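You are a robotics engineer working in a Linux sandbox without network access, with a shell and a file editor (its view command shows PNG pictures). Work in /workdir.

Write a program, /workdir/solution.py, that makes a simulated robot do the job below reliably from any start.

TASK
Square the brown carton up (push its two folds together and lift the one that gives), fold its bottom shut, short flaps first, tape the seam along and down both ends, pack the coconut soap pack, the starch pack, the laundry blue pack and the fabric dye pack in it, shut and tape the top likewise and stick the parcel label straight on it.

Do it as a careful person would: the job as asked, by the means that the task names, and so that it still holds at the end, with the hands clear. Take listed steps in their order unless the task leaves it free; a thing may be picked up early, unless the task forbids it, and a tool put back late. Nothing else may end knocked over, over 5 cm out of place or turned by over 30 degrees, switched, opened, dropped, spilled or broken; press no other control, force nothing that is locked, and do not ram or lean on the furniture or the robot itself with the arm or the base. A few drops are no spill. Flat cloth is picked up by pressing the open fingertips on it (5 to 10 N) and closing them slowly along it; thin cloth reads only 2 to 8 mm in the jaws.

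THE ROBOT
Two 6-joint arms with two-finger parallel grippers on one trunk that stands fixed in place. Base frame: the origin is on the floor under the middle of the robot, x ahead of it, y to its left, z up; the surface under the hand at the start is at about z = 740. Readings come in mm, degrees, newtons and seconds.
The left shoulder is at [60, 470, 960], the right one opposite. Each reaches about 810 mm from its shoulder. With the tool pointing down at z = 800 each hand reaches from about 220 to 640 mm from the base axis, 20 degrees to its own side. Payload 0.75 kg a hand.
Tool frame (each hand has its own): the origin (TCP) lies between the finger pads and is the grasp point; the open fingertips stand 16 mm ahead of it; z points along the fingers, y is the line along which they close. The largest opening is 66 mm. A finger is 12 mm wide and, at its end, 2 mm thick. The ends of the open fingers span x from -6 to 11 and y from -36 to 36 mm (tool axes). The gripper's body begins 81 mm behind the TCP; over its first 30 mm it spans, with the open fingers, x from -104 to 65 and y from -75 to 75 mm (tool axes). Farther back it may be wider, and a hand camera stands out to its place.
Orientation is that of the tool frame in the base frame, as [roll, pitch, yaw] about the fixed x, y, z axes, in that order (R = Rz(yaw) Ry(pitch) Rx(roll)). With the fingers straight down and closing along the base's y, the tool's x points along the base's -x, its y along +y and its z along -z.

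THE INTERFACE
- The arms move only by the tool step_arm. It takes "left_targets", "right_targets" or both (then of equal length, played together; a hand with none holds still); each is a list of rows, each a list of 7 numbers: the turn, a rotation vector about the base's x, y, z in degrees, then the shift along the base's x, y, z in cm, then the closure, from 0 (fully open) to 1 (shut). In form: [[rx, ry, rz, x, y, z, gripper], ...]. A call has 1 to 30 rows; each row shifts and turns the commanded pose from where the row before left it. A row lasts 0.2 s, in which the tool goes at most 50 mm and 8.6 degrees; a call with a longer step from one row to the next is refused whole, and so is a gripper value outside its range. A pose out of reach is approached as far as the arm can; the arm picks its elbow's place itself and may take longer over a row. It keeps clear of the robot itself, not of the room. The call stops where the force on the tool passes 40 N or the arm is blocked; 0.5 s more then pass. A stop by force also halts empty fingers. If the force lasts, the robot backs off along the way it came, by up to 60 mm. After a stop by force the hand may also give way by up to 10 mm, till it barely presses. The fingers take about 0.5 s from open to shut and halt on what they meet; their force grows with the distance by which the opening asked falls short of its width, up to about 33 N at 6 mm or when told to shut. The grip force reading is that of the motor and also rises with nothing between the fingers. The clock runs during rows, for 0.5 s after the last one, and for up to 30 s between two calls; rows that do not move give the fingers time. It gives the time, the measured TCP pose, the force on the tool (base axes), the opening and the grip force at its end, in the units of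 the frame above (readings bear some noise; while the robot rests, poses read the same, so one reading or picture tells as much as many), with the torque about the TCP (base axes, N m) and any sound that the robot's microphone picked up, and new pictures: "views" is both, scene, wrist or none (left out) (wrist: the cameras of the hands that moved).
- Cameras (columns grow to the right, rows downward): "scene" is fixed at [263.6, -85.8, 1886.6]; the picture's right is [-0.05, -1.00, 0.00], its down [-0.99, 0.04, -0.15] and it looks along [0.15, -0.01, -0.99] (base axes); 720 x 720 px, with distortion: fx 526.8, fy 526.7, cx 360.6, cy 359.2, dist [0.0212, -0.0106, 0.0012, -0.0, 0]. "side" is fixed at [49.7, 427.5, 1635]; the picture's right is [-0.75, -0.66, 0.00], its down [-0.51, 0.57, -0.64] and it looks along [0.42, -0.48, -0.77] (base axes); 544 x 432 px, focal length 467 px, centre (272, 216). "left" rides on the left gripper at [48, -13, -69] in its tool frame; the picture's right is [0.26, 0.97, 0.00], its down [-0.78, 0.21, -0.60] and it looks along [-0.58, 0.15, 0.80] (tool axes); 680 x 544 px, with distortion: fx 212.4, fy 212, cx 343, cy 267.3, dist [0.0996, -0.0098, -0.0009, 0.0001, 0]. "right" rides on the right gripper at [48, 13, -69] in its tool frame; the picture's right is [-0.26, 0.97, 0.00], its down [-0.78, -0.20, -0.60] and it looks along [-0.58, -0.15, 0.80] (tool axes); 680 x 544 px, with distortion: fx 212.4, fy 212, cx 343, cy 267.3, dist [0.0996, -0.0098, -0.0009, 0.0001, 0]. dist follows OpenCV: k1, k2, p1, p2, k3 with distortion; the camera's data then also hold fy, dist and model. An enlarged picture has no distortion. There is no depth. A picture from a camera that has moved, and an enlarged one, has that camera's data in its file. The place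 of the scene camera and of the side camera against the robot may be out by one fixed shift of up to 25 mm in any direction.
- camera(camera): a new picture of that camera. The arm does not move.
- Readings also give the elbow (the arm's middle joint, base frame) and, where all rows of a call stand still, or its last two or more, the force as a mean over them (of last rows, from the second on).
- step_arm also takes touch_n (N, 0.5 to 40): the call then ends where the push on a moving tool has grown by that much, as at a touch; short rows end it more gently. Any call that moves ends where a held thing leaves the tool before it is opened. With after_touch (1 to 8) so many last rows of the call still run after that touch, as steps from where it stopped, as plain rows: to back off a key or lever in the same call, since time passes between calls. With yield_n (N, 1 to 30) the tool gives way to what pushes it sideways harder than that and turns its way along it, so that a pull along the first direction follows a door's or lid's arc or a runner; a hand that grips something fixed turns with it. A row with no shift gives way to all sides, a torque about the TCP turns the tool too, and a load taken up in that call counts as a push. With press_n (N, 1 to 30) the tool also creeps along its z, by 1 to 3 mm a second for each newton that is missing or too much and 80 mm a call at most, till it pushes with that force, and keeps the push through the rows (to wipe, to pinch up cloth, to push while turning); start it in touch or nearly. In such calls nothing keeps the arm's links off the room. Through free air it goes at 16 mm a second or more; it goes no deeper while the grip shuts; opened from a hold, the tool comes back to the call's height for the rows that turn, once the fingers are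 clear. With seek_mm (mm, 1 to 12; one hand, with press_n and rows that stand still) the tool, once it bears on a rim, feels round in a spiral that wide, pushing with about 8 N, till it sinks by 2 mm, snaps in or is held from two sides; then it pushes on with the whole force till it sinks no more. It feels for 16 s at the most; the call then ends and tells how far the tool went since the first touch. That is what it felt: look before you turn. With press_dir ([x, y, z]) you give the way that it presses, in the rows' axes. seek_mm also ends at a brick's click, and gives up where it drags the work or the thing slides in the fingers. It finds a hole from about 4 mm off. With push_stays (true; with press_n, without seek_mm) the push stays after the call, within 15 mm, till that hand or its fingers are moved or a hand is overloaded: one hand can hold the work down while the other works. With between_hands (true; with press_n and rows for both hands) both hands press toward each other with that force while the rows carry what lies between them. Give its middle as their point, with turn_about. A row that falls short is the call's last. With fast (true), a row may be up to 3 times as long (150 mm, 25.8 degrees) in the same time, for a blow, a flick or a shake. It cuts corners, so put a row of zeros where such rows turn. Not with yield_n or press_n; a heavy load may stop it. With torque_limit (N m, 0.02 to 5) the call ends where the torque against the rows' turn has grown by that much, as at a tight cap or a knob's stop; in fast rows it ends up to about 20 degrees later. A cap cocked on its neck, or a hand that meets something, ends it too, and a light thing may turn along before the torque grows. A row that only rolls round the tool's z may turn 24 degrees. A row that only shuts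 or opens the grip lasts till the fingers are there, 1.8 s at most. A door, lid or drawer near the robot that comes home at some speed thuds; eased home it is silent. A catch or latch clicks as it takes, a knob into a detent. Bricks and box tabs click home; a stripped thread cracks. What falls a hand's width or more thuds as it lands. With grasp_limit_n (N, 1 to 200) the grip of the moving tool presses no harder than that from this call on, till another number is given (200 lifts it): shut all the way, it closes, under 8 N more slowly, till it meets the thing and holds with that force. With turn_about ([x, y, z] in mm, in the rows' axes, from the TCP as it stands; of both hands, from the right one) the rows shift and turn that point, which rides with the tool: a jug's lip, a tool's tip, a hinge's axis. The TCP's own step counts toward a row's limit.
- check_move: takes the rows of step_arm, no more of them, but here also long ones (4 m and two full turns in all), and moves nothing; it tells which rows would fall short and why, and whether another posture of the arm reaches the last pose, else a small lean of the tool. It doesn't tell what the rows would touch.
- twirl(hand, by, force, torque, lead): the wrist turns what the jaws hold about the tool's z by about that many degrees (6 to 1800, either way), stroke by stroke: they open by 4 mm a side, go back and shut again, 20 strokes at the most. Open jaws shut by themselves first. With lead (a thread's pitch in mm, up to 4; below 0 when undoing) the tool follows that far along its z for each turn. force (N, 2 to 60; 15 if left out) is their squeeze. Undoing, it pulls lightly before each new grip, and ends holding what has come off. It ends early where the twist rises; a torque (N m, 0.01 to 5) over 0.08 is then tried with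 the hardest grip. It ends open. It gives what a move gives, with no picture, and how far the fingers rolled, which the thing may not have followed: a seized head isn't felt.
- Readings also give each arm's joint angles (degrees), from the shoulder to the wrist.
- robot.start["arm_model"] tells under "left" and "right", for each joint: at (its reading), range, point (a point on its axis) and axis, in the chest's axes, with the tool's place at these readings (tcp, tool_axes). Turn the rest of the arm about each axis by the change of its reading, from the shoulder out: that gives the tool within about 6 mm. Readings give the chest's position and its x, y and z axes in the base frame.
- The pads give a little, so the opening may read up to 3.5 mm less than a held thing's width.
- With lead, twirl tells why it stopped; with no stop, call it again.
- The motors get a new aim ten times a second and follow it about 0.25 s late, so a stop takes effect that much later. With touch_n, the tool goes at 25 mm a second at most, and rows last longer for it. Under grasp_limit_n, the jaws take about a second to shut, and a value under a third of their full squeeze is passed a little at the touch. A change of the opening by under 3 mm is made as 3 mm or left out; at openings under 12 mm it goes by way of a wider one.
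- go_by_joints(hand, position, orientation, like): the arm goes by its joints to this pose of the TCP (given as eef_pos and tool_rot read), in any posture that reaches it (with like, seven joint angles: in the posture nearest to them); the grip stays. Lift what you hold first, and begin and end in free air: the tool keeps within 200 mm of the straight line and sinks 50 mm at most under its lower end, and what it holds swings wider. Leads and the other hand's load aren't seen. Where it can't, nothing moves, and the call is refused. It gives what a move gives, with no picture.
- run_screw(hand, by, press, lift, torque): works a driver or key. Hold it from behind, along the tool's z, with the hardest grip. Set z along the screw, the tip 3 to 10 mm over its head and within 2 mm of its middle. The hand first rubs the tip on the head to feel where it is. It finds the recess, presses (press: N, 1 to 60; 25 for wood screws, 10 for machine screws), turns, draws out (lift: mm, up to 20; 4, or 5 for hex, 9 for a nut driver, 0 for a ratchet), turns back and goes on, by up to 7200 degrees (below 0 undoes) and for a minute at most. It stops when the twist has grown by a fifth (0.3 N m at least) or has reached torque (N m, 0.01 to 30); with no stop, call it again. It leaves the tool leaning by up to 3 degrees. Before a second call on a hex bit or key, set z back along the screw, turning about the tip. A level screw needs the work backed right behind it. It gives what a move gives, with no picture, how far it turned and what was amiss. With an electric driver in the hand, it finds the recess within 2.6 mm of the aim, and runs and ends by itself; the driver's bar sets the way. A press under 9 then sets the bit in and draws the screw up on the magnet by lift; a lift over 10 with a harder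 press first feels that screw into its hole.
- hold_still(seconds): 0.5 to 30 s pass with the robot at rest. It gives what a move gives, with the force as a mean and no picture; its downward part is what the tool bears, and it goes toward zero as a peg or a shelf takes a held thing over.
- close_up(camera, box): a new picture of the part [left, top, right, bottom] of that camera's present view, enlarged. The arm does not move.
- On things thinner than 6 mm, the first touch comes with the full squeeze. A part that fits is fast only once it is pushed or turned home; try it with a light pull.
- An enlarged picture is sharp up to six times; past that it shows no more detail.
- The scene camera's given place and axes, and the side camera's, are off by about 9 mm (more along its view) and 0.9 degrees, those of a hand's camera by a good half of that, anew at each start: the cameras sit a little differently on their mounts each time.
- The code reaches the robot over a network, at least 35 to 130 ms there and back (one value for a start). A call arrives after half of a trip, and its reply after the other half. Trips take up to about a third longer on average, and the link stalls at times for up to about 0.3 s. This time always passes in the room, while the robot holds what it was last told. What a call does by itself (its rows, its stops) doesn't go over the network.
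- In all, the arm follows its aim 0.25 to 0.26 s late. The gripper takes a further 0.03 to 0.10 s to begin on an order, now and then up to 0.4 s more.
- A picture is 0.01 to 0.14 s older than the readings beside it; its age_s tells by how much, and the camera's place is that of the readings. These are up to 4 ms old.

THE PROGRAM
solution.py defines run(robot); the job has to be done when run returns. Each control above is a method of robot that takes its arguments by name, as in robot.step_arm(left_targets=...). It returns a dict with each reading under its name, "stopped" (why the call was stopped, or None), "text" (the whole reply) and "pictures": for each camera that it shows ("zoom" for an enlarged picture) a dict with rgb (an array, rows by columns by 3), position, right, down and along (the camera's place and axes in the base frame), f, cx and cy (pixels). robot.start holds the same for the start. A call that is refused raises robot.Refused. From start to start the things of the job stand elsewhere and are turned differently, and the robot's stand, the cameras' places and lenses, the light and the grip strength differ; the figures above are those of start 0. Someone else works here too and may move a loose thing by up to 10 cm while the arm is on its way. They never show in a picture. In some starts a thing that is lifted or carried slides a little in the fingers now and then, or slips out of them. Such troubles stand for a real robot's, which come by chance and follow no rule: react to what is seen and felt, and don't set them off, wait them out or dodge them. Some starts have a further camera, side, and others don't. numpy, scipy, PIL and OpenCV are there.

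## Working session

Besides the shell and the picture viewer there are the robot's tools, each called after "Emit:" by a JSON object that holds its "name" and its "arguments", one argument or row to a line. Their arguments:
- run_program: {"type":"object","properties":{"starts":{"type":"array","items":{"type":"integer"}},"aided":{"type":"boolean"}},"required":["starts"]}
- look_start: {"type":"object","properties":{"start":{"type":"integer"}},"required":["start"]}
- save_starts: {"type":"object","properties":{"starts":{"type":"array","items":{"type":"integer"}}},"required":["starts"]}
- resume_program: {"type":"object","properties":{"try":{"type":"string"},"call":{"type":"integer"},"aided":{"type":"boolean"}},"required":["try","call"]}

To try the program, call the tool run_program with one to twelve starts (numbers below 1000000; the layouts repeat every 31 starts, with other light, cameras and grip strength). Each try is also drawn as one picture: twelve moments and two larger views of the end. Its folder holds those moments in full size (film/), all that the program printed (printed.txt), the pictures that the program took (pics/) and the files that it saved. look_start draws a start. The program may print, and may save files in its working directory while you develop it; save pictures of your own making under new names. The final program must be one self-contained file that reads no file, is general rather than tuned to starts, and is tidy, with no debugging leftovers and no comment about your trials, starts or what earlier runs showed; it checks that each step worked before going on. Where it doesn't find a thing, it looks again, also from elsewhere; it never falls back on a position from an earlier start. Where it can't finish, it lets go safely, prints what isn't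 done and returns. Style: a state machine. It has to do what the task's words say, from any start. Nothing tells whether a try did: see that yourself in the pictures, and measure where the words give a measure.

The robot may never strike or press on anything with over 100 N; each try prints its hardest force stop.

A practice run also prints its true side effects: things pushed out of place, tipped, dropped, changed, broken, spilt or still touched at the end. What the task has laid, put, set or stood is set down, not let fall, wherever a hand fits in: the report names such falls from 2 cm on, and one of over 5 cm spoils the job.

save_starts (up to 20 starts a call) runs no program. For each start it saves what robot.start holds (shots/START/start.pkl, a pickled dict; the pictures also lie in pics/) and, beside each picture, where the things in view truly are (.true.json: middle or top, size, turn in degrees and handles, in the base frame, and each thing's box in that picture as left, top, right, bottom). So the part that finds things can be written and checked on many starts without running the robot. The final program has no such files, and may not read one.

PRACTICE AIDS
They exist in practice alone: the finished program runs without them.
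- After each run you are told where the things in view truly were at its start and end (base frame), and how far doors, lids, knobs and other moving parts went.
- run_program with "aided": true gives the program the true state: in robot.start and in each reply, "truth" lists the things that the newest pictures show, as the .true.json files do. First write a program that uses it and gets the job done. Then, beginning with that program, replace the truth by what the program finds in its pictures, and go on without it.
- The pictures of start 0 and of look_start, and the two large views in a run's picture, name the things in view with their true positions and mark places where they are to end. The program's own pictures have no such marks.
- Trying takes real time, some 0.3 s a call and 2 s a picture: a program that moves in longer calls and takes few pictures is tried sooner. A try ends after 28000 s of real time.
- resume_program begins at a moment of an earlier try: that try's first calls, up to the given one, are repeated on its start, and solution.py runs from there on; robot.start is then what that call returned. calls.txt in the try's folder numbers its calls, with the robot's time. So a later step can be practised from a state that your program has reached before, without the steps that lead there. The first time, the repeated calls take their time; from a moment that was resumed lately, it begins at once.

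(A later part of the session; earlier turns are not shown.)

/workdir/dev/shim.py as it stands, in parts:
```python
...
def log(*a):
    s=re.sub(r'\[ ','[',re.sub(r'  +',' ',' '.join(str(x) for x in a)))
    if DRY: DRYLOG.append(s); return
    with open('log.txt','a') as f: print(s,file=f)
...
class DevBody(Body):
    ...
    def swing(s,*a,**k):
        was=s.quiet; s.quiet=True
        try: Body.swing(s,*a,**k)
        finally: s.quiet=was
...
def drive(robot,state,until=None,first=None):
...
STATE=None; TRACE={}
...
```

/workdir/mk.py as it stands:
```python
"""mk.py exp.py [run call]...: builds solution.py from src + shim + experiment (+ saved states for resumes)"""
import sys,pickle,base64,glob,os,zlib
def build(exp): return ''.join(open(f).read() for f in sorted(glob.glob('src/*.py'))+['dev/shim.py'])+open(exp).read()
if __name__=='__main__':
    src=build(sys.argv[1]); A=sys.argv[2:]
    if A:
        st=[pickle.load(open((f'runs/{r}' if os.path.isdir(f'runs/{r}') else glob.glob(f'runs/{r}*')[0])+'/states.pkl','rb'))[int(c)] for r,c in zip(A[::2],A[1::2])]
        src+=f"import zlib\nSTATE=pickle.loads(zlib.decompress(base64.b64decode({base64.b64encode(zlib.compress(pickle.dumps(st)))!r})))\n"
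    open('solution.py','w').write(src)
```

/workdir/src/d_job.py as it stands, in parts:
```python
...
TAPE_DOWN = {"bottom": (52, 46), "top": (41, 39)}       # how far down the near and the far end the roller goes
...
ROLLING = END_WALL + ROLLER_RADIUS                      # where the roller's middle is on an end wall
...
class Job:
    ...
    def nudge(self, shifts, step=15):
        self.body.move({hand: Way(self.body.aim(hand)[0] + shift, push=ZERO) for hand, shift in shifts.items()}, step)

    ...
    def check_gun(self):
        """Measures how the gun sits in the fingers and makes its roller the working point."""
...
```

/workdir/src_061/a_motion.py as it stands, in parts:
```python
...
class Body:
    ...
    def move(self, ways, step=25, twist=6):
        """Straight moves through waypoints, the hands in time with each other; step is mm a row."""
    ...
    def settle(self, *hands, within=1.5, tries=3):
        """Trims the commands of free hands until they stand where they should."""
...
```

View /workdir/v/a.png

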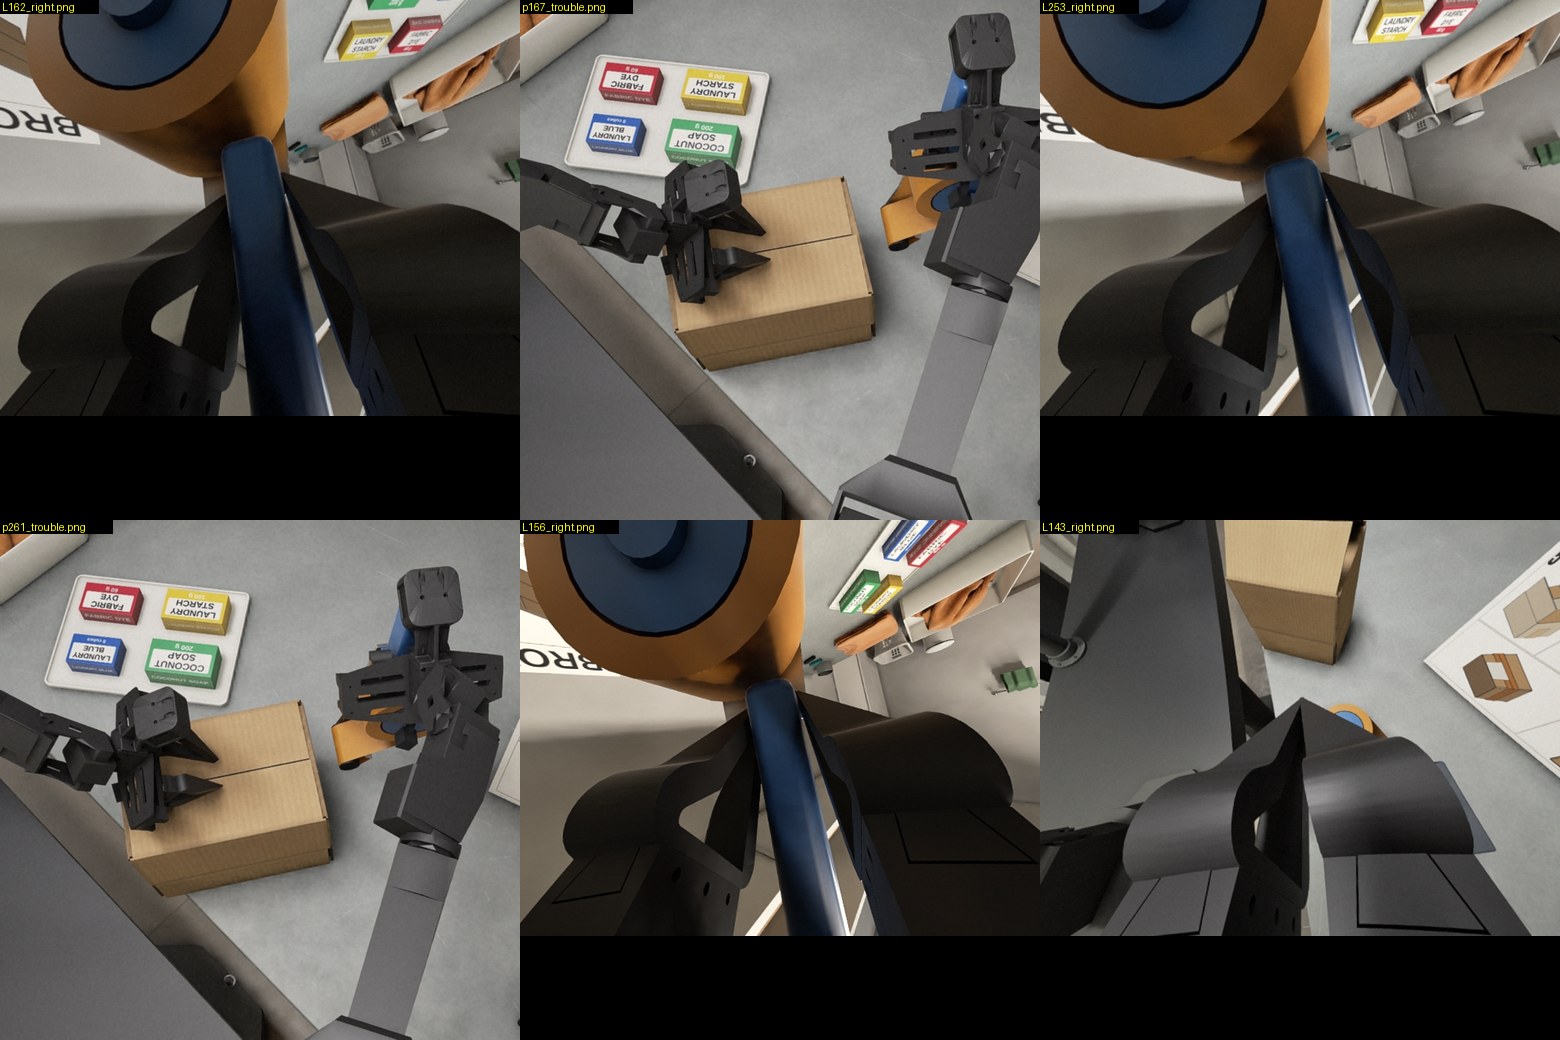

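```bash
cd /workdir && for s in 0 1 2 3 4 5 6 7 8 11 17; do echo -n "S$s "; sed -n '/== fetch_gun/,/inhand/p' runs/061_start$s/log.txt | grep -E "grip r 1.00|^#[0-9]+ r p|inhand" | sed -E 's/^#[0-9]+ //; s/grip r 1.00 -> //; s/ [0-9.]+s$//; s/r p\[[0-9 -]* ([0-9]+)\] e(\[[-0-9 ]*\]).*/z\1\2/; s/inhand#[0-9]+//; s/side.*true/T/; s/side.*//' | head -6 | tr '\n' ' '; echo; done
cat > dev/x2.py <<'E'
class DevJob(Job):
    def start_tape(self):
        body, K, roller, depth = self.body, self.carton, self.roller, TAPE_DOWN[self.face][0]
        body.swing({"right": roller(ROLLING + 45, 25, 0)})
        self.check_gun()
        for T,F in ((-8,8),(-8,14),(-20,9),(-32,9),(-45,10)):
            log('TRY',T,F)
            body.move({"right": [roller(ROLLING + 25, -15, T), roller(ROLLING + 18, -depth, T)]}, 15)
            body.settle("right", within=2)
            body.sounds, self.taping = [], True
            body.move({"right": roller(ROLLING, -depth, T, -K.u * F)}, 4)
            body.move({"right": roller(ROLLING, -30, T, -K.u * F)}, 4)
            if "rip" in body.sounds: break
            self.nudge({"right": K.u * 25})
        body.move({"right": roller(ROLLING, -10, T, -K.u * F)}, 4)
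        body.move({"right": roller(ROLLING, 8, T, -K.u * F)}, 4)
        body.move({"right": roller(ROLLING, 20, T, -K.u * F)}, 4)
        body.move({"right": roller(92, 20, max(T,-15))}, 4)
        body.move({"right": roller(92, 12, 0, -Z * 14)}, 4)
        body.move({"right": roller(62, 12, 10, -Z * 14)}, 6)
        return self.shift_hold
for n in ('start_tape','tape_seam','tape_far_end','cut_tape'): TRACE[n]=gunlog
def run(robot): drive(robot,STATE,until=lambda j,n:n in('lay_gun_down',) or n=='recover')
E
python3 mk.py dev/x2.py 061_start17 160
```

```text
S0 z747[-2 0 0] 22.6 F10.2 z854[1 0 2] 21.8 F32.9 z954[1 -1 2]   [-33.1 -0.5 -42.2] 38.4 T [-38.4 1.9 -40. ] 37.5  
S1 z747[-3 1 0] 23.1 F10.0 z856[1 -3 4] 21.8 F32.0 z958[1 -4 6]   [-22.2 -0.3 -32.6] 52.8 T [-29.2 0.3 -31.4] 52.6  
S2 z746[0 1 0] 22.1 F10.1 z852[0 1 1] 21.8 F33.0 z953[0 0 1]   [-33.5 -0.4 -42.9] 37.9 T [-38.3 1.5 -39.8] 37.2  
S3 z747[0 0 0] 22.1 F10.0 z853[2 0 1] 21.9 F32.1 z954[1 1 2]   [-32.8 0.1 -41. ] 38.0 T [-36.6 -2.1 -41.2] 37.9  
S4 z750[0 2 3] 21.9 F10.1 z853[1 -1 2] 21.9 F32.7 z950[0 -1 -2]   [-35.3 0.1 -43.7] 38.6 T [-38.2 1.2 -42. ] 38.5  
S5 z746[-2 1 -1] 22.1 F9.7 z854[0 0 2] 21.8 F32.5 z956[0 1 5]   [-34.7 -0.3 -41.6] 40.3 T [-41.3 -10.1 -40.8] 39.0  
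S6 z747[-2 1 0] 22.0 F9.9 z853[2 -1 1] 21.8 F32.4 z953[2 -1 2]   [-33.3 -0.1 -40.5] 38.9 T [-37.4 -3.1 -40.8] 37.9  
S7 z751[1 3 4] 22.0 F11.4 z847[0 -5 -4] 22.0 F21.5 z949[1 -8 -3]   [-32.5 -0.1 -41.7] 39.6 T [-38.4 1. -42.2] 39.3  
S8 z750[-3 5 3] 22.0 F12.0 z850[1 -5 -1] 21.7 F30.4 z950[1 -5 -2]   [-38.8 -0.3 -42. ] 36.4 T [-39.6 1.3 -39.5] 36.4  
S11 z745[-2 1 -1] 23.8 F11.7 z855[0 0 3] 21.8 F30.9 z954[-1 0 3]   [-31.6 -0.1 -40. ] 38.2 T [-34.6 2.2 -37.6] 37.2  
S17 z747[-1 0 0] 21.8 F12.2 z851[1 -2 -1] 21.8 F19.8 z953[0 0 2]   [-25.8 -0.1 -42.9] 45.0 T [-23.7 -1.9 -41.6] 45.2  
```

Emit:
{"name": "resume_program", "arguments": {
  "try": "061_start17",
  "call": 160,
  "aided": true
}}

```text
start 17: the program ran to its end; ended at 403 s after 50 calls; force stops 1, the hardest at 40 N; side effects: tape gun is still touched; carton back bottom is still touched; picture: runs/062_start17/film.png
truly, at the start (base frame, mm): brown carton middle [414.0, -10.0, 742.0], turned -83.0 degrees; coconut soap pack middle [464.0, 207.0, 762.0], turned 127.0 degrees; brown carton inside top [370.0, -16.0, 818.0], turned -83.0 degrees; starch pack middle [534.0, 260.0, 761.0], turned 127.0 degrees; laundry blue pack middle [387.0, 309.0, 759.0], turned 127.0 degrees; fabric dye pack middle [457.0, 362.0, 758.0], turned 127.0 degrees; parcel label middle [448.0, -511.0, 815.0], turned -88.0 degrees; goods tray middle [461.0, 284.0, 745.0], turned 37.0 degrees; brown carton left wall middle [410.0, 24.0, 748.0], turned to 2.0 degrees (shut 90.0, open 0.0); brown carton left bottom flap middle [326.0, 15.0, 748.0], turned to 0.0 degrees (shut 90.0, open 0.0); brown carton left top flap middle [494.0, 34.0, 748.0], turned to 0.0 degrees (shut 90.0, open 0.0);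 brown carton front bottom flap middle [326.0, -21.0, 742.0], turned to 0.0 degrees (shut 90.0, open 0.0); brown carton front top flap middle [502.0, 0.0, 742.0], turned to 0.0 degrees (shut 90.0, open 0.0); brown carton back bottom flap middle [343.0, -170.0, 751.0], turned to 0.0 degrees (shut 90.0, open 0.0); brown carton back wall middle [431.0, -159.0, 751.0], turned to 178.0 degrees (shut 90.0, open 0.0); brown carton back top flap middle [520.0, -149.0, 751.0], turned to 0.0 degrees (shut 90.0, open 0.0)
truly, at the end (base frame, mm): brown carton middle [339.0, -104.0, 866.0], turned -34.0 degrees; coconut soap pack middle [464.0, 207.0, 762.0], turned 127.0 degrees; brown carton inside top [382.0, -40.0, 911.0], turned -34.0 degrees; starch pack middle [534.0, 260.0, 761.0], turned 127.0 degrees; laundry blue pack middle [387.0, 309.0, 759.0], turned 127.0 degrees; fabric dye pack middle [457.0, 362.0, 758.0], turned 127.0 degrees; parcel label middle [448.0, -511.0, 815.0], turned -88.0 degrees; brown carton back bottom flap middle [400.0, -6.0, 917.0], turned to 90.7 degrees (shut 90.0, open 0.0); brown carton left bottom flap middle [319.0, 4.0, 906.0], turned to 101.6 degrees (shut 90.0, open 0.0); blue tape gun middle [200.0, 86.0, 1022.0], turned -38.0 degrees; brown carton back wall middle [422.0, 26.0, 866.0], turned to 88.4 degrees (shut 90.0, open 0.0); brown carton left wall middle [288.0, 24.0, 866.0], turned to 91.6 degrees (shut 90.0, open 0.0); brown carton front bottom flap middle [360.0, -72.0, 917.0], turned to 90.5 degrees (shut 90.0, open 0.0); brown carton right bottom flap middle [441.0, -82.0, 910.0], turned to 95.2 degrees (shut 90.0, open 0.0); brown carton back top flap middle [422.0, 26.0, 778.0], turned to -1.4 degrees (shut 90.0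, open 0.0); brown carton left top flap middle [288.0, 24.0, 782.0], turned to -0.0 degrees (shut 90.0, open 0.0)
truly, parts that move: brown carton left wall turns from 90 (shut) to 0 (open) degrees: 2 at the start, 2 to 135 on the way, 91.6 at the end; brown carton left bottom flap turns from 90 (shut) to 0 (open) degrees: 0 at the start, 0 to 164.4 on the way, 101.6 at the end; brown carton left top flap turns from 90 (shut) to 0 (open) degrees: 0 at the start, 0 to 0 on the way, -0 at the end; brown carton front bottom flap turns from 90 (shut) to 0 (open) degrees: 0 at the start, -1.5 to 90.6 on the way, 90.5 at the end; brown carton front top flap turns from 90 (shut) to 0 (open) degrees: 0 at the start, 0 to 2.8 on the way, 2 at the end; brown carton back bottom flap turns from 90 (shut) to 0 (open) degrees: 0 at the start, -5.7 to 90.9 on the way, 90.7 at the end; brown carton back wall turns from 90 (shut) to 0 (open) degrees: 178 at the start, 45 to 178 on the way, 88.4 at the end; brown carton back top flap turns from 90 (shut) to 0 (open) degrees: 0 at the start, -1.8 to 1.6 on the way, -1.4 at the end
tape_far_end: stopped in row 8 (right hand): the force on the tool passed its limit at 40 N (the readings are from after the stop); the commanded pose is now the measured one.
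```

```bash
cd /workdir; cat > dev/g.sh <<'E'
#!/bin/sh
# compact view of a traced taping log
d=${1:-$(ls -d runs/* | tail -1)}
grep -vE "^#[0-9]+ l |^  ?T " $d/log.txt | sed -E "s/ NOTE#[0-9]+ \{'heard': '([a-z, ]*)'\}/<\1>/; s/^#[0-9]+ r p\[[-0-9 ]*\] (e\[[-0-9 ]*\]).*/\1/; s/ side.*//; s/ G +true/ true/; s/conf#[0-9]+ carton//; s/\| .*//" | awk '/^</||/^e\[/{printf "%s ",$0;next}{print}' | cut -c1-150
E
chmod +x dev/g.sh; dev/g.sh
```

```text
== start_tape @160 t342
 inhand#162 [-22. -0.5 -45.2] 48.5
TRY -8 8
e[-1 0 -3]  true [143. 2. -56.] -8 arm [143. -0. -55.] -8 K [3. -0.] 0 g 21.8
 true [145. 4. -55.] -7 arm [142. 0. -54.] -8 K [3. -0.] 0 g 21.8
 true [144. 2. -55.] -8 arm [144. -0. -54.] -8 K [3. -0.] 0 g 21.8
e[-5 7 -1]  true [125. 5. -57.] -5 arm [118. 3. -53.] -8 K [3. -0.] 0 g 22.4
e[-8 9 -2]  true [125. 5. -37.] -5 arm [114. 3. -32.] -9 K [3. -0.] 0 g 22.4
<rip> e[-1 0 5]  true [153. 3. -28.] -7 arm [150. -1. -25.] -8 K [3. -0.] 0 g 21.8
TRY -8 14
<snap> e[0 0 -1]  true [147. 3. -56.] -7 arm [144. -0. -53.] -8 K [3. -0.] 0 g 21.8
e[-16 18 0]  true [126. 9. -61.] -2 arm [102. 6. -52.] -10 K [3. -0.] 0 g 23.8
<rip> e[-16 17 0]  true [124. 11. -39.] -2 arm [103. 5. -30.] -10 K [3. -0.] 0 g 23.5
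<rip> e[-16 18 3]  true [126. 11. -16.] -2 arm [102. 6. -7.] -9 K [2. 0.] 0 g 23.5
<rip> e[-24 26 11]  true [102. 12. 12.] -6 arm [91. 8. 19.] -11 K [2. 0.] 0 g 23.5
e[-34 36 11]  true [80. 15. 27.] -11 arm [77. 11. 31.] -12 K [2. 0.] 0 g 21.8
e[0 1 -1]  true [95. 3. 15.] -7 arm [91. 1. 19.] -8 K [2. 0.] 0 g 21.8
e[3 -1 1]  true [96. 1. 11.] 0 arm [95. 1. 13.] 0 K [2. 0.] 0 g 21.8
<rip> e[6 -5 0]  true [70. -0. 11.] 11 arm [69. -1. 12.] 11 K [2. 0.] 0 g 21.8
== shift_hold @192 t376
  [378 -37] -34 [91 90 90 90 90] s0.97 d0.4 err [-1. 0.7] 0.5 
== tape_seam @196 t384
<rip, rip, rip> e[9 -3 1]  true [-84. 1. 11.] 12 arm [-86. 3. 13.] 11 K [2. 0.] 0 g 21.8
  [378 -37] -34 [92 90 90 90 90] s1.00 d0.3 err [-1. 2.7] 0.1 
<rip> e[8 -3 0]  true [-99. 2. 11.] 12 arm [-103. 2. 12.] 11 K [2. 0.] 0 g 21.8
== tape_far_end @201 t391
e[0 1 5]  true [-139. 2. -12.] 55 arm [-144. 1. -15.] 54 K [2. 0.] 0 g 21.8
e[11 -3 1]  true [-126. 2. -34.] 49 arm [-115. 3. -20.] 55 K [2. 0.] 0 g 23.5
e[12 -3 4]  true [-125. 1. -56.] 49 arm [-114. 4. -42.] 55 K [2. 0.] 0 g 23.5
 NOTE#208 {'stopped': 'stopped in row 8 (right hand): the force on the tool passed its limit at 40 N (the readings are from after the stop); the comma
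#208
TROUBLE tape_far_end stopped in row 8 (right hand): the force on the tool passed its limit at 40 N (the readings are from after the stop); the command
== recover:tape_far_end @209 t402
== end @209 t402
UNDONE ['tape the bottom', 'pack the coconut soap pack', 'pack the starch pack', 'pack the laundry blue pack', 'pack the fabric dye pack', 'fold the t
```

```bash
cd /workdir && wc -l src/*.py
```

```text
  409 src/a_motion.py
  216 src/b_vision.py
  229 src/c_eyes.py
  961 src/d_job.py
   21 src/e_machine.py
 1836 total
```

```bash
cd /workdir && cat src/a_motion.py
```

```text
"""Squares up a flat carton, tapes its bottom, packs it, tapes its top and labels it.

Lengths are in mm, angles in degrees, forces in newtons, all in the base frame unless said otherwise.
"""
from collections import Counter, namedtuple
from itertools import product

import cv2
import numpy as np
from scipy.optimize import least_squares
from scipy.spatial.transform import Rotation

TABLE = 740.0
X, Y, Z = np.eye(3)
ZERO = np.zeros(3)


class Trouble(Exception):
    """A step did not go as it should."""


class Blocked(Trouble):
    """A motion was stopped by force or fell short."""


# ------------------------------------------------------------------ geometry

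def vec(*values):
    return np.array(values, float)


def unit(v):
    return np.asarray(v, float) / np.linalg.norm(v)


def sin(a):
    return np.sin(np.radians(a))


def cos(a):
    return np.cos(np.radians(a))


def tan(a):
    return np.tan(np.radians(a))


def atan2(y, x):
    return np.degrees(np.arctan2(y, x))


def wrap(a, period=360):
    return (a + period / 2) % period - period / 2


def turn(rotvec):
    return Rotation.from_rotvec(rotvec, degrees=True).as_matrix()


def turn_between(a, b):
    """The rotation vector that takes the axes a to the axes b."""
    return Rotation.from_matrix(b @ a.T).as_rotvec(degrees=True)


def yaw(a):
    c, s = cos(a), sin(a)
    return np.array([[c, -s, 0], [s, c, 0], [0, 0, 1]])


def pitch(a):
    c, s = cos(a), sin(a)
    return np.array([[c, 0, s], [0, 1, 0], [-s, 0, c]])


def axes(z, y):
    """Tool axes with the fingers along z, closing as nearly along y as they can."""
    z = unit(z)
    y = unit(y - z * (y @ z))
    return np.stack([np.cross(y, z), y, z], 1)


def leaning(y, *leans):
    """Tool axes that point down and close along y, with the wrist leant by each (direction, angle)."""
    return axes(-Z - sum(d * tan(a) for d, a in leans), y)


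class Place:
    """A level frame on the table: u runs along a thing, n across it."""

    def __init__(self, x, y, heading):
        self.centre = vec(x, y, TABLE)
        self.heading = heading
        self.u, self.n = yaw(heading).T[:2]

    def at(self, u=0.0, n=0.0, z=0.0):
        return self.centre + self.u * u + self.n * n + Z * z

    def local(self, p):
        return (p - self.centre) @ yaw(self.heading)

    def placed(self, points):
        return self.centre + points @ yaw(self.heading).T

    def moved(self, u=0.0, n=0.0, turned=0.0):
        return Place(*self.at(u, n)[:2], self.heading + turned)

    def near(self, other, distance, angle):
        return np.linalg.norm(self.centre - other.centre) < distance and abs(wrap(self.heading - other.heading)) < angle


class Block(namedtuple("Block", "place length width height")):
    """A box that stands on the table."""

    def distance(self, points):
        """From the nearest of the points; below zero where one lies inside."""
        beyond = np.abs(self.place.local(points)) - vec(self.length / 2, self.width / 2, self.height)
        return (np.linalg.norm(np.maximum(beyond, 0), axis=1) + np.minimum(beyond.max(1), 0)).min()


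# ------------------------------------------------------------------ the arms

HANDS = ("left", "right")
SIDE = {"left": -1, "right": 1}
SHOULDER = {"left": vec(60, 470, 960), "right": vec(60, -470, 960)}
UPPER_ARM, FOREARM, HAND, ELBOW_KINK = 305.94, 300.0, 199.7, 11.31
LOWEST, HIGHEST = vec(-172, -102, 4, -172, -103, -172), vec(172, 68, 176, 172, 124, 172)
STICTION = vec(0.2, 1.1, 0.5, 0.22, 0.23, 0.28)     # how far each joint stays behind its command
GIVE = vec(0.37, 0.27, 0.14, 0.59, 0.14, 2.1)       # how far each joint yields to one N m
FINGERTIPS = vec(0, 0, 16)
FULL_OPENING = 66.0
HULL = np.array([(x, y, z) for x in (-25, 25) for y in (-75, -35, 0, 35, 75) for z in (-81, -111)]
                + [(x, y, z) for x, z in ((65, -69), (65, -94), (-101, -96), (-90, -150)) for y in (-25, 25)]
                + [(x, y, z) for x in (-35, 35) for y in (-35, 35) for z in (-140, -200)]
                + [(x, y, -35) for x in (-18, 22) for y in (-52, 52)], float)      # points on the hand's body
PEDESTAL = Block(Place(0, 0, 0), 340, 1300, 94)

Way = namedtuple("Way", "p R grip push", defaults=(None,) * 4)
Way.__doc__ = "A waypoint: the working point, tool axes, closure and force to exert; None keeps the last."


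def links(hand, q):
    """The elbow, the wrist, the tool's axes and the six joint axes at the joint angles q."""
    s = SIDE[hand]
    trunk = yaw(s * q[0])
    forearm = trunk @ pitch(q[1] + q[2])
    rolled = forearm @ yaw(s * q[3])
    R = rolled @ pitch(q[4]) @ yaw(s * q[5])
    elbow = SHOULDER[hand] + (trunk @ pitch(q[1] + ELBOW_KINK))[:, 2] * UPPER_ARM
    wrist = elbow + forearm[:, 2] * FOREARM
    return elbow, wrist, R, (s * Z, trunk[:, 1], trunk[:, 1], s * forearm[:, 2], rolled[:, 1], s * R[:, 2])


def forward(hand, q):
    _, wrist, R, _ = links(hand, q)
    return wrist + R[:, 2] * HAND, R


def inverse(hand, p, R):
    """The joint angles (elbow up, wrist bent forward) of a TCP pose, or None where it is too far."""
    s = SIDE[hand]
    w = p - R[:, 2] * HAND - SHOULDER[hand]
    d = np.linalg.norm(w)
    if d > UPPER_ARM + FOREARM - 2:
        return None
    base = atan2(w[1], w[0])
    raised = np.degrees(np.arccos((UPPER_ARM ** 2 + d * d - FOREARM ** 2) / (2 * UPPER_ARM * d)))
    bent = np.degrees(np.arccos((d * d - UPPER_ARM ** 2 - FOREARM ** 2) / (2 * UPPER_ARM * FOREARM)))
    shoulder = atan2(np.hypot(w[0], w[1]), w[2]) - raised - ELBOW_KINK
    elbow = bent + ELBOW_KINK
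    M = (yaw(base) @ pitch(shoulder + elbow)).T @ R
    return vec(s * base, shoulder, elbow, s * atan2(M[1, 2], M[0, 2]),
               np.degrees(np.arccos(np.clip(M[2, 2], -1, 1))), s * atan2(M[2, 1], -M[2, 0]))


def sag(hand, q):
    """How far the joints sink under the arm's own weight."""
    _, _, R, axis = links(hand, q)
    moment, out = np.cross(R[:, 2], -Z), sin(q[1] + q[2])
    return vec(0, 1.2 * sin(q[1] + ELBOW_KINK) + 0.55 * out, 0.4 * out,
               0.55 * moment @ axis[3], 0.15 * moment @ axis[4], 0)


def strain(hand, q, force, point):
    """How far the joints' commands must lead for a point of the tool to exert a force."""
    elbow, wrist, R, axis = links(hand, q)
    p = wrist + R @ (point + Z * HAND)
    pivots = (SHOULDER[hand], SHOULDER[hand], elbow, wrist, wrist, wrist)
    return GIVE * vec(*[np.cross(p - o, force) @ a for o, a in zip(pivots, axis)]) / 1000


class Arm:
    """One arm's calibration, its load and what it was last told."""

    def __init__(self, hand):
        self.hand = hand
        self.offset, self.shift = np.zeros(6), ZERO     # true pose = forward(reading + offset) + shift
        self.mount = np.zeros(6)                        # the hand camera's turn and shift on its mount
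        self.point = FINGERTIPS                         # the working point, in the tool's frame
        self.weight, self.weight_at, self.load = 0.0, ZERO, []  # the load's parts are convex, in the tool's frame
        self.grip, self.push = 0.0, ZERO
        self.command = self.aim = None
        self.adrift = False                             # whether the commanded pose is only roughly known
        self.lag, self.trim = np.zeros(6), np.zeros(6)

    def pose(self, q):
        p, R = forward(self.hand, q + self.offset)
        return p + self.shift + R @ self.point, R

    def solve(self, p, R):
        """The joint readings that put the working point at p, or None where the arm can't."""
        q = inverse(self.hand, p - self.shift - R @ self.point, R)
        if q is None or np.any(q - self.offset < LOWEST) or np.any(q - self.offset > HIGHEST):
            return None
        return q - self.offset

    def leeway(self, ways, obstacles=()):
        """How far the arm stays from its limits and from obstacles; below zero where it can't follow the waypoints."""
        path = [inverse(self.hand, way.p - self.shift - way.R @ self.point, way.R) for way in ways]
        if any(q is None for q in path):
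            return -100.0
        path = np.array(path) - self.offset
        if len(path) > 1 and np.abs(np.diff(path, axis=0))[:, 3:].max() > 130:
            return -100.0
        hull = np.concatenate([way.p + (HULL - self.point) @ way.R.T for way in ways])
        room = min(block.distance(hull) for block in (PEDESTAL, *obstacles))
        elbow = min(path[:, 2].min() - 18, 160 - path[:, 2].max())
        return min((path - LOWEST).min(), (HIGHEST - path).min(), elbow, path[:, 4].min() - 8, room / 3)

    def lead(self, q, lag, push):
        """The TCP pose to command so that the soft joints come to rest at q."""
        load = strain(self.hand, q, push, self.point) + strain(self.hand, q, Z * self.weight, self.weight_at)
        return forward(self.hand, q - sag(self.hand, q) + STICTION * lag + self.trim + load)

    def unload(self):
        self.point, self.weight, self.load = FINGERTIPS, 0.0, []

    def restart(self, command, q, adrift):
        self.command, self.aim, self.push, self.adrift = command, q, ZERO, adrift
        self.lag, self.trim = np.clip(sag(self.hand, q) / STICTION, -1, 1), np.zeros(6)


class Body:
    """Moves the two arms in true coordinates, allowing for their sag, friction and give."""

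    def __init__(self, robot):
        self.robot = robot
        self.reading = robot.start
        self.arms = {hand: Arm(hand) for hand in HANDS}
        self.sounds = []

    def call(self, control, **arguments):
        try:
            reply = getattr(self.robot, control)(**arguments)
        except self.robot.Refused as refusal:
            raise Trouble(f"{control} was refused: {refusal}") from refusal
        if "left_eef_pos" in reply:
            self.reading = reply
        if reply.get("heard"):
            self.sounds += str(reply["heard"]).split(", ")
        return reply

    def joints(self, hand):
        return np.array(self.reading[hand + "_joint angles"], float)[[0, 1, 3, 4, 5, 6]]

    def pose(self, hand):
        return self.arms[hand].pose(self.joints(hand))

    def aim(self, hand):
        return self.arms[hand].pose(self.arms[hand].aim)

    def miss(self, hand):
        """Where the working point is, less where it should be."""
        return self.pose(hand)[0] - self.aim(hand)[0]

    def opening(self, hand):
        return self.reading[hand + "_grip_width"]

    def holds(self, hand):
        """Whether a hand is shut on something as thick as a pack or a handle."""
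        return self.arms[hand].grip == 1 and self.opening(hand) > 15

    def ease(self, ways, obstacles=()):
        return min(self.arms[hand].leeway(ways[hand], obstacles) for hand in ways)

    def choose(self, options, plan, enough=6, obstacles=()):
        """The first option whose waypoints the hands follow with ease, or else the easiest."""
        return max(options, key=lambda option: min(enough, self.ease(plan(option), obstacles)))

    def wait(self, seconds):
        self.call("hold_still", seconds=seconds)

    def take_over(self, hand, p, R):
        """Brings an arm to a pose by the robot's own planner, which fixes its commanded pose."""
        angles = Rotation.from_matrix(R).as_euler("xyz", degrees=True)
        self.call("go_by_joints", hand=hand, position=p.tolist(), orientation=angles.tolist(),
                  like=[float(a) for a in self.reading[hand + "_joint angles"]])
        self.arms[hand].restart((p, R), self.joints(hand), False)

    def steady(self, *hands):
        """Fixes the commanded poses again that a stop has left uncertain."""
        for hand in hands:
            arm = self.arms[hand]
            if arm.adrift:
                self.take_over(hand, *forward(hand, arm.aim - sag(hand, arm.aim)))

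    def grip(self, hand, closure, **options):
        """Shuts or opens the fingers with the arm at rest; gives the opening reached."""
        self.arms[hand].grip = closure
        self.call("step_arm", **{hand + "_targets": [[0, 0, 0, 0, 0, 0, closure]] * 2}, **options)
        return self.opening(hand)

    def move(self, ways, step=25, twist=6):
        """Straight moves through waypoints, the hands in time with each other; step is mm a row."""
        legs = {}
        for hand, way in ways.items():
            arm = self.arms[hand]
            legs[hand] = [Way(*self.aim(hand), arm.grip, arm.push)]
            for given in ([way] if isinstance(way, Way) else way):
                legs[hand].append(Way(*[old if new is None else new for old, new in zip(legs[hand][-1], given)]))
        paths = {hand: [] for hand in legs}
        for i in range(1, max(map(len, legs.values()))):
            pairs = {hand: (leg[min(i - 1, len(leg) - 1)], leg[min(i, len(leg) - 1)]) for hand, leg in legs.items()}
            rows = max(max(np.linalg.norm(b.p - a.p) / step, np.linalg.norm(turn_between(a.R, b.R)) / twist,
                           np.linalg.norm(b.push - a.push) / 4) for a, b in pairs.values())
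            rows = max(1, int(np.ceil(rows - 1e-6)))
            for hand, (a, b) in pairs.items():
                for k in np.arange(1, rows + 1) / rows:
                    q = self.arms[hand].solve(a.p + (b.p - a.p) * k, turn(turn_between(a.R, b.R) * k) @ a.R)
                    last = paths[hand][-1][0] if paths[hand] else self.arms[hand].aim
                    if q is None or np.abs(q - last).max() > 60:
                        raise Trouble(f"the {hand} arm can't go straight to {b.p.round()}")
                    paths[hand].append((q, b.grip, a.push + (b.push - a.push) * k))
        self.play(paths)

    def swing(self, ways, step=42, twist=7.5):
        """Moves through free air with the joints turning evenly."""
        self.steady(*ways)
        ends = {hand: self.arms[hand].solve(way.p, way.R) for hand, way in ways.items()}
        for hand, q in ends.items():
            if q is None:
                raise Trouble(f"the {hand} arm can't reach {ways[hand].p.round()}")
        if all(np.abs(q - self.arms[hand].aim).max() < 0.1 and ways[hand].grip is None for hand, q in ends.items()):
            return
        rows = 1
        for hand, q in ends.items():
            poses = [forward(hand, k) for k in np.linspace(self.arms[hand].aim, q, 11)]
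            for (p, R), (p2, R2) in zip(poses, poses[1:]):
                rows = max(rows, 10 * np.linalg.norm(p2 - p) / step, 10 * np.linalg.norm(turn_between(R, R2)) / twist)
        paths = {}
        for hand, q in ends.items():
            arm = self.arms[hand]
            grip = arm.grip if ways[hand].grip is None else ways[hand].grip
            paths[hand] = [(k, grip, ZERO) for k in np.linspace(arm.aim, q, int(np.ceil(rows)) + 1)[1:]]
        self.play(paths)

    def settle(self, *hands, within=1.5, tries=3):
        """Trims the commands of free hands until they stand where they should."""
        for _ in range(tries):
            astray = [hand for hand in hands if np.linalg.norm(self.miss(hand)) > within]
            if not astray:
                return
            for hand in astray:
                arm = self.arms[hand]
                error = arm.aim - self.joints(hand)
                wrong, onward = np.abs(error) > 0.1, np.sign(error) == np.sign(arm.lag)
                arm.trim = np.clip(arm.trim + error * wrong * np.where(onward, 0.9, 0.5), -0.7, 0.7)
                lag = np.sign(error) * np.where(onward, np.maximum(np.abs(arm.lag), 0.8), 0.5)
                arm.lag = np.where(wrong, lag, arm.lag)
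            self.play({hand: [(self.arms[hand].aim, self.arms[hand].grip, self.arms[hand].push)] for hand in astray})

    def play(self, paths):
        """Sends paths of (joint angles, closure, force) to the robot as rows."""
        states = {}
        for hand, path in paths.items():
            arm = self.arms[hand]
            states[hand] = [(arm.command, arm.aim, arm.lag, arm.grip, arm.push)]
            for q, grip, push in path:
                _, last, lag, _, _ = states[hand][-1]
                lag = np.clip(lag + (q - last) / 0.15, -1, 1)
                states[hand].append((arm.lead(q, lag, push), q, lag, grip, push))
        rows, after = {hand: [] for hand in paths}, {hand: [] for hand in paths}
        for i in range(1, len(next(iter(states.values())))):
            steps = {hand: (s[i][0][0] - s[i - 1][0][0], turn_between(s[i - 1][0][1], s[i][0][1]))
                     for hand, s in states.items()}
            parts = 1 + int(max(max(np.linalg.norm(d) / 49, np.linalg.norm(r) / 8.5) for d, r in steps.values()))
            for hand, (shift, rotvec) in steps.items():
                (p, R), q = states[hand][i - 1][:2]
                _, q2, lag, grip, push = states[hand][i]
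                for k in np.arange(1, parts + 1) / parts:
                    rows[hand].append([float(v) for v in (*rotvec / parts, *shift / parts / 10, grip)])
                    after[hand].append(((p + shift * k, turn(rotvec * k) @ R), q + (q2 - q) * k, lag, grip, push))
        for i in range(0, len(next(iter(rows.values()))), 30):
            reply = self.call("step_arm", **{hand + "_targets": rows[hand][i:i + 30] for hand in rows})
            short = any("out of reach" in key for key in reply)
            for hand in rows:
                arm = self.arms[hand]
                arm.command, arm.aim, arm.lag, arm.grip, arm.push = after[hand][i:i + 30][-1]
            if reply["stopped"] or short:
                for hand in rows:
                    self.regain(hand, after[hand][i:i + 30], "now the measured" in str(reply["stopped"]))
                raise Blocked(reply["stopped"] or "a pose was out of reach")

    def regain(self, hand, planned, reset):
        """Works out the commanded pose after a call that ended early."""
        p = vec(*self.reading[hand + "_eef_pos"])
        R = Rotation.from_euler("xyz", self.reading[hand + "_tool_rot"], degrees=True).as_matrix()
        q = self.joints(hand)
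        nearest = min(planned, key=lambda state: np.abs(state[1] - q).sum())
        self.arms[hand].restart((p, R) if reset else nearest[0], q, True)
```

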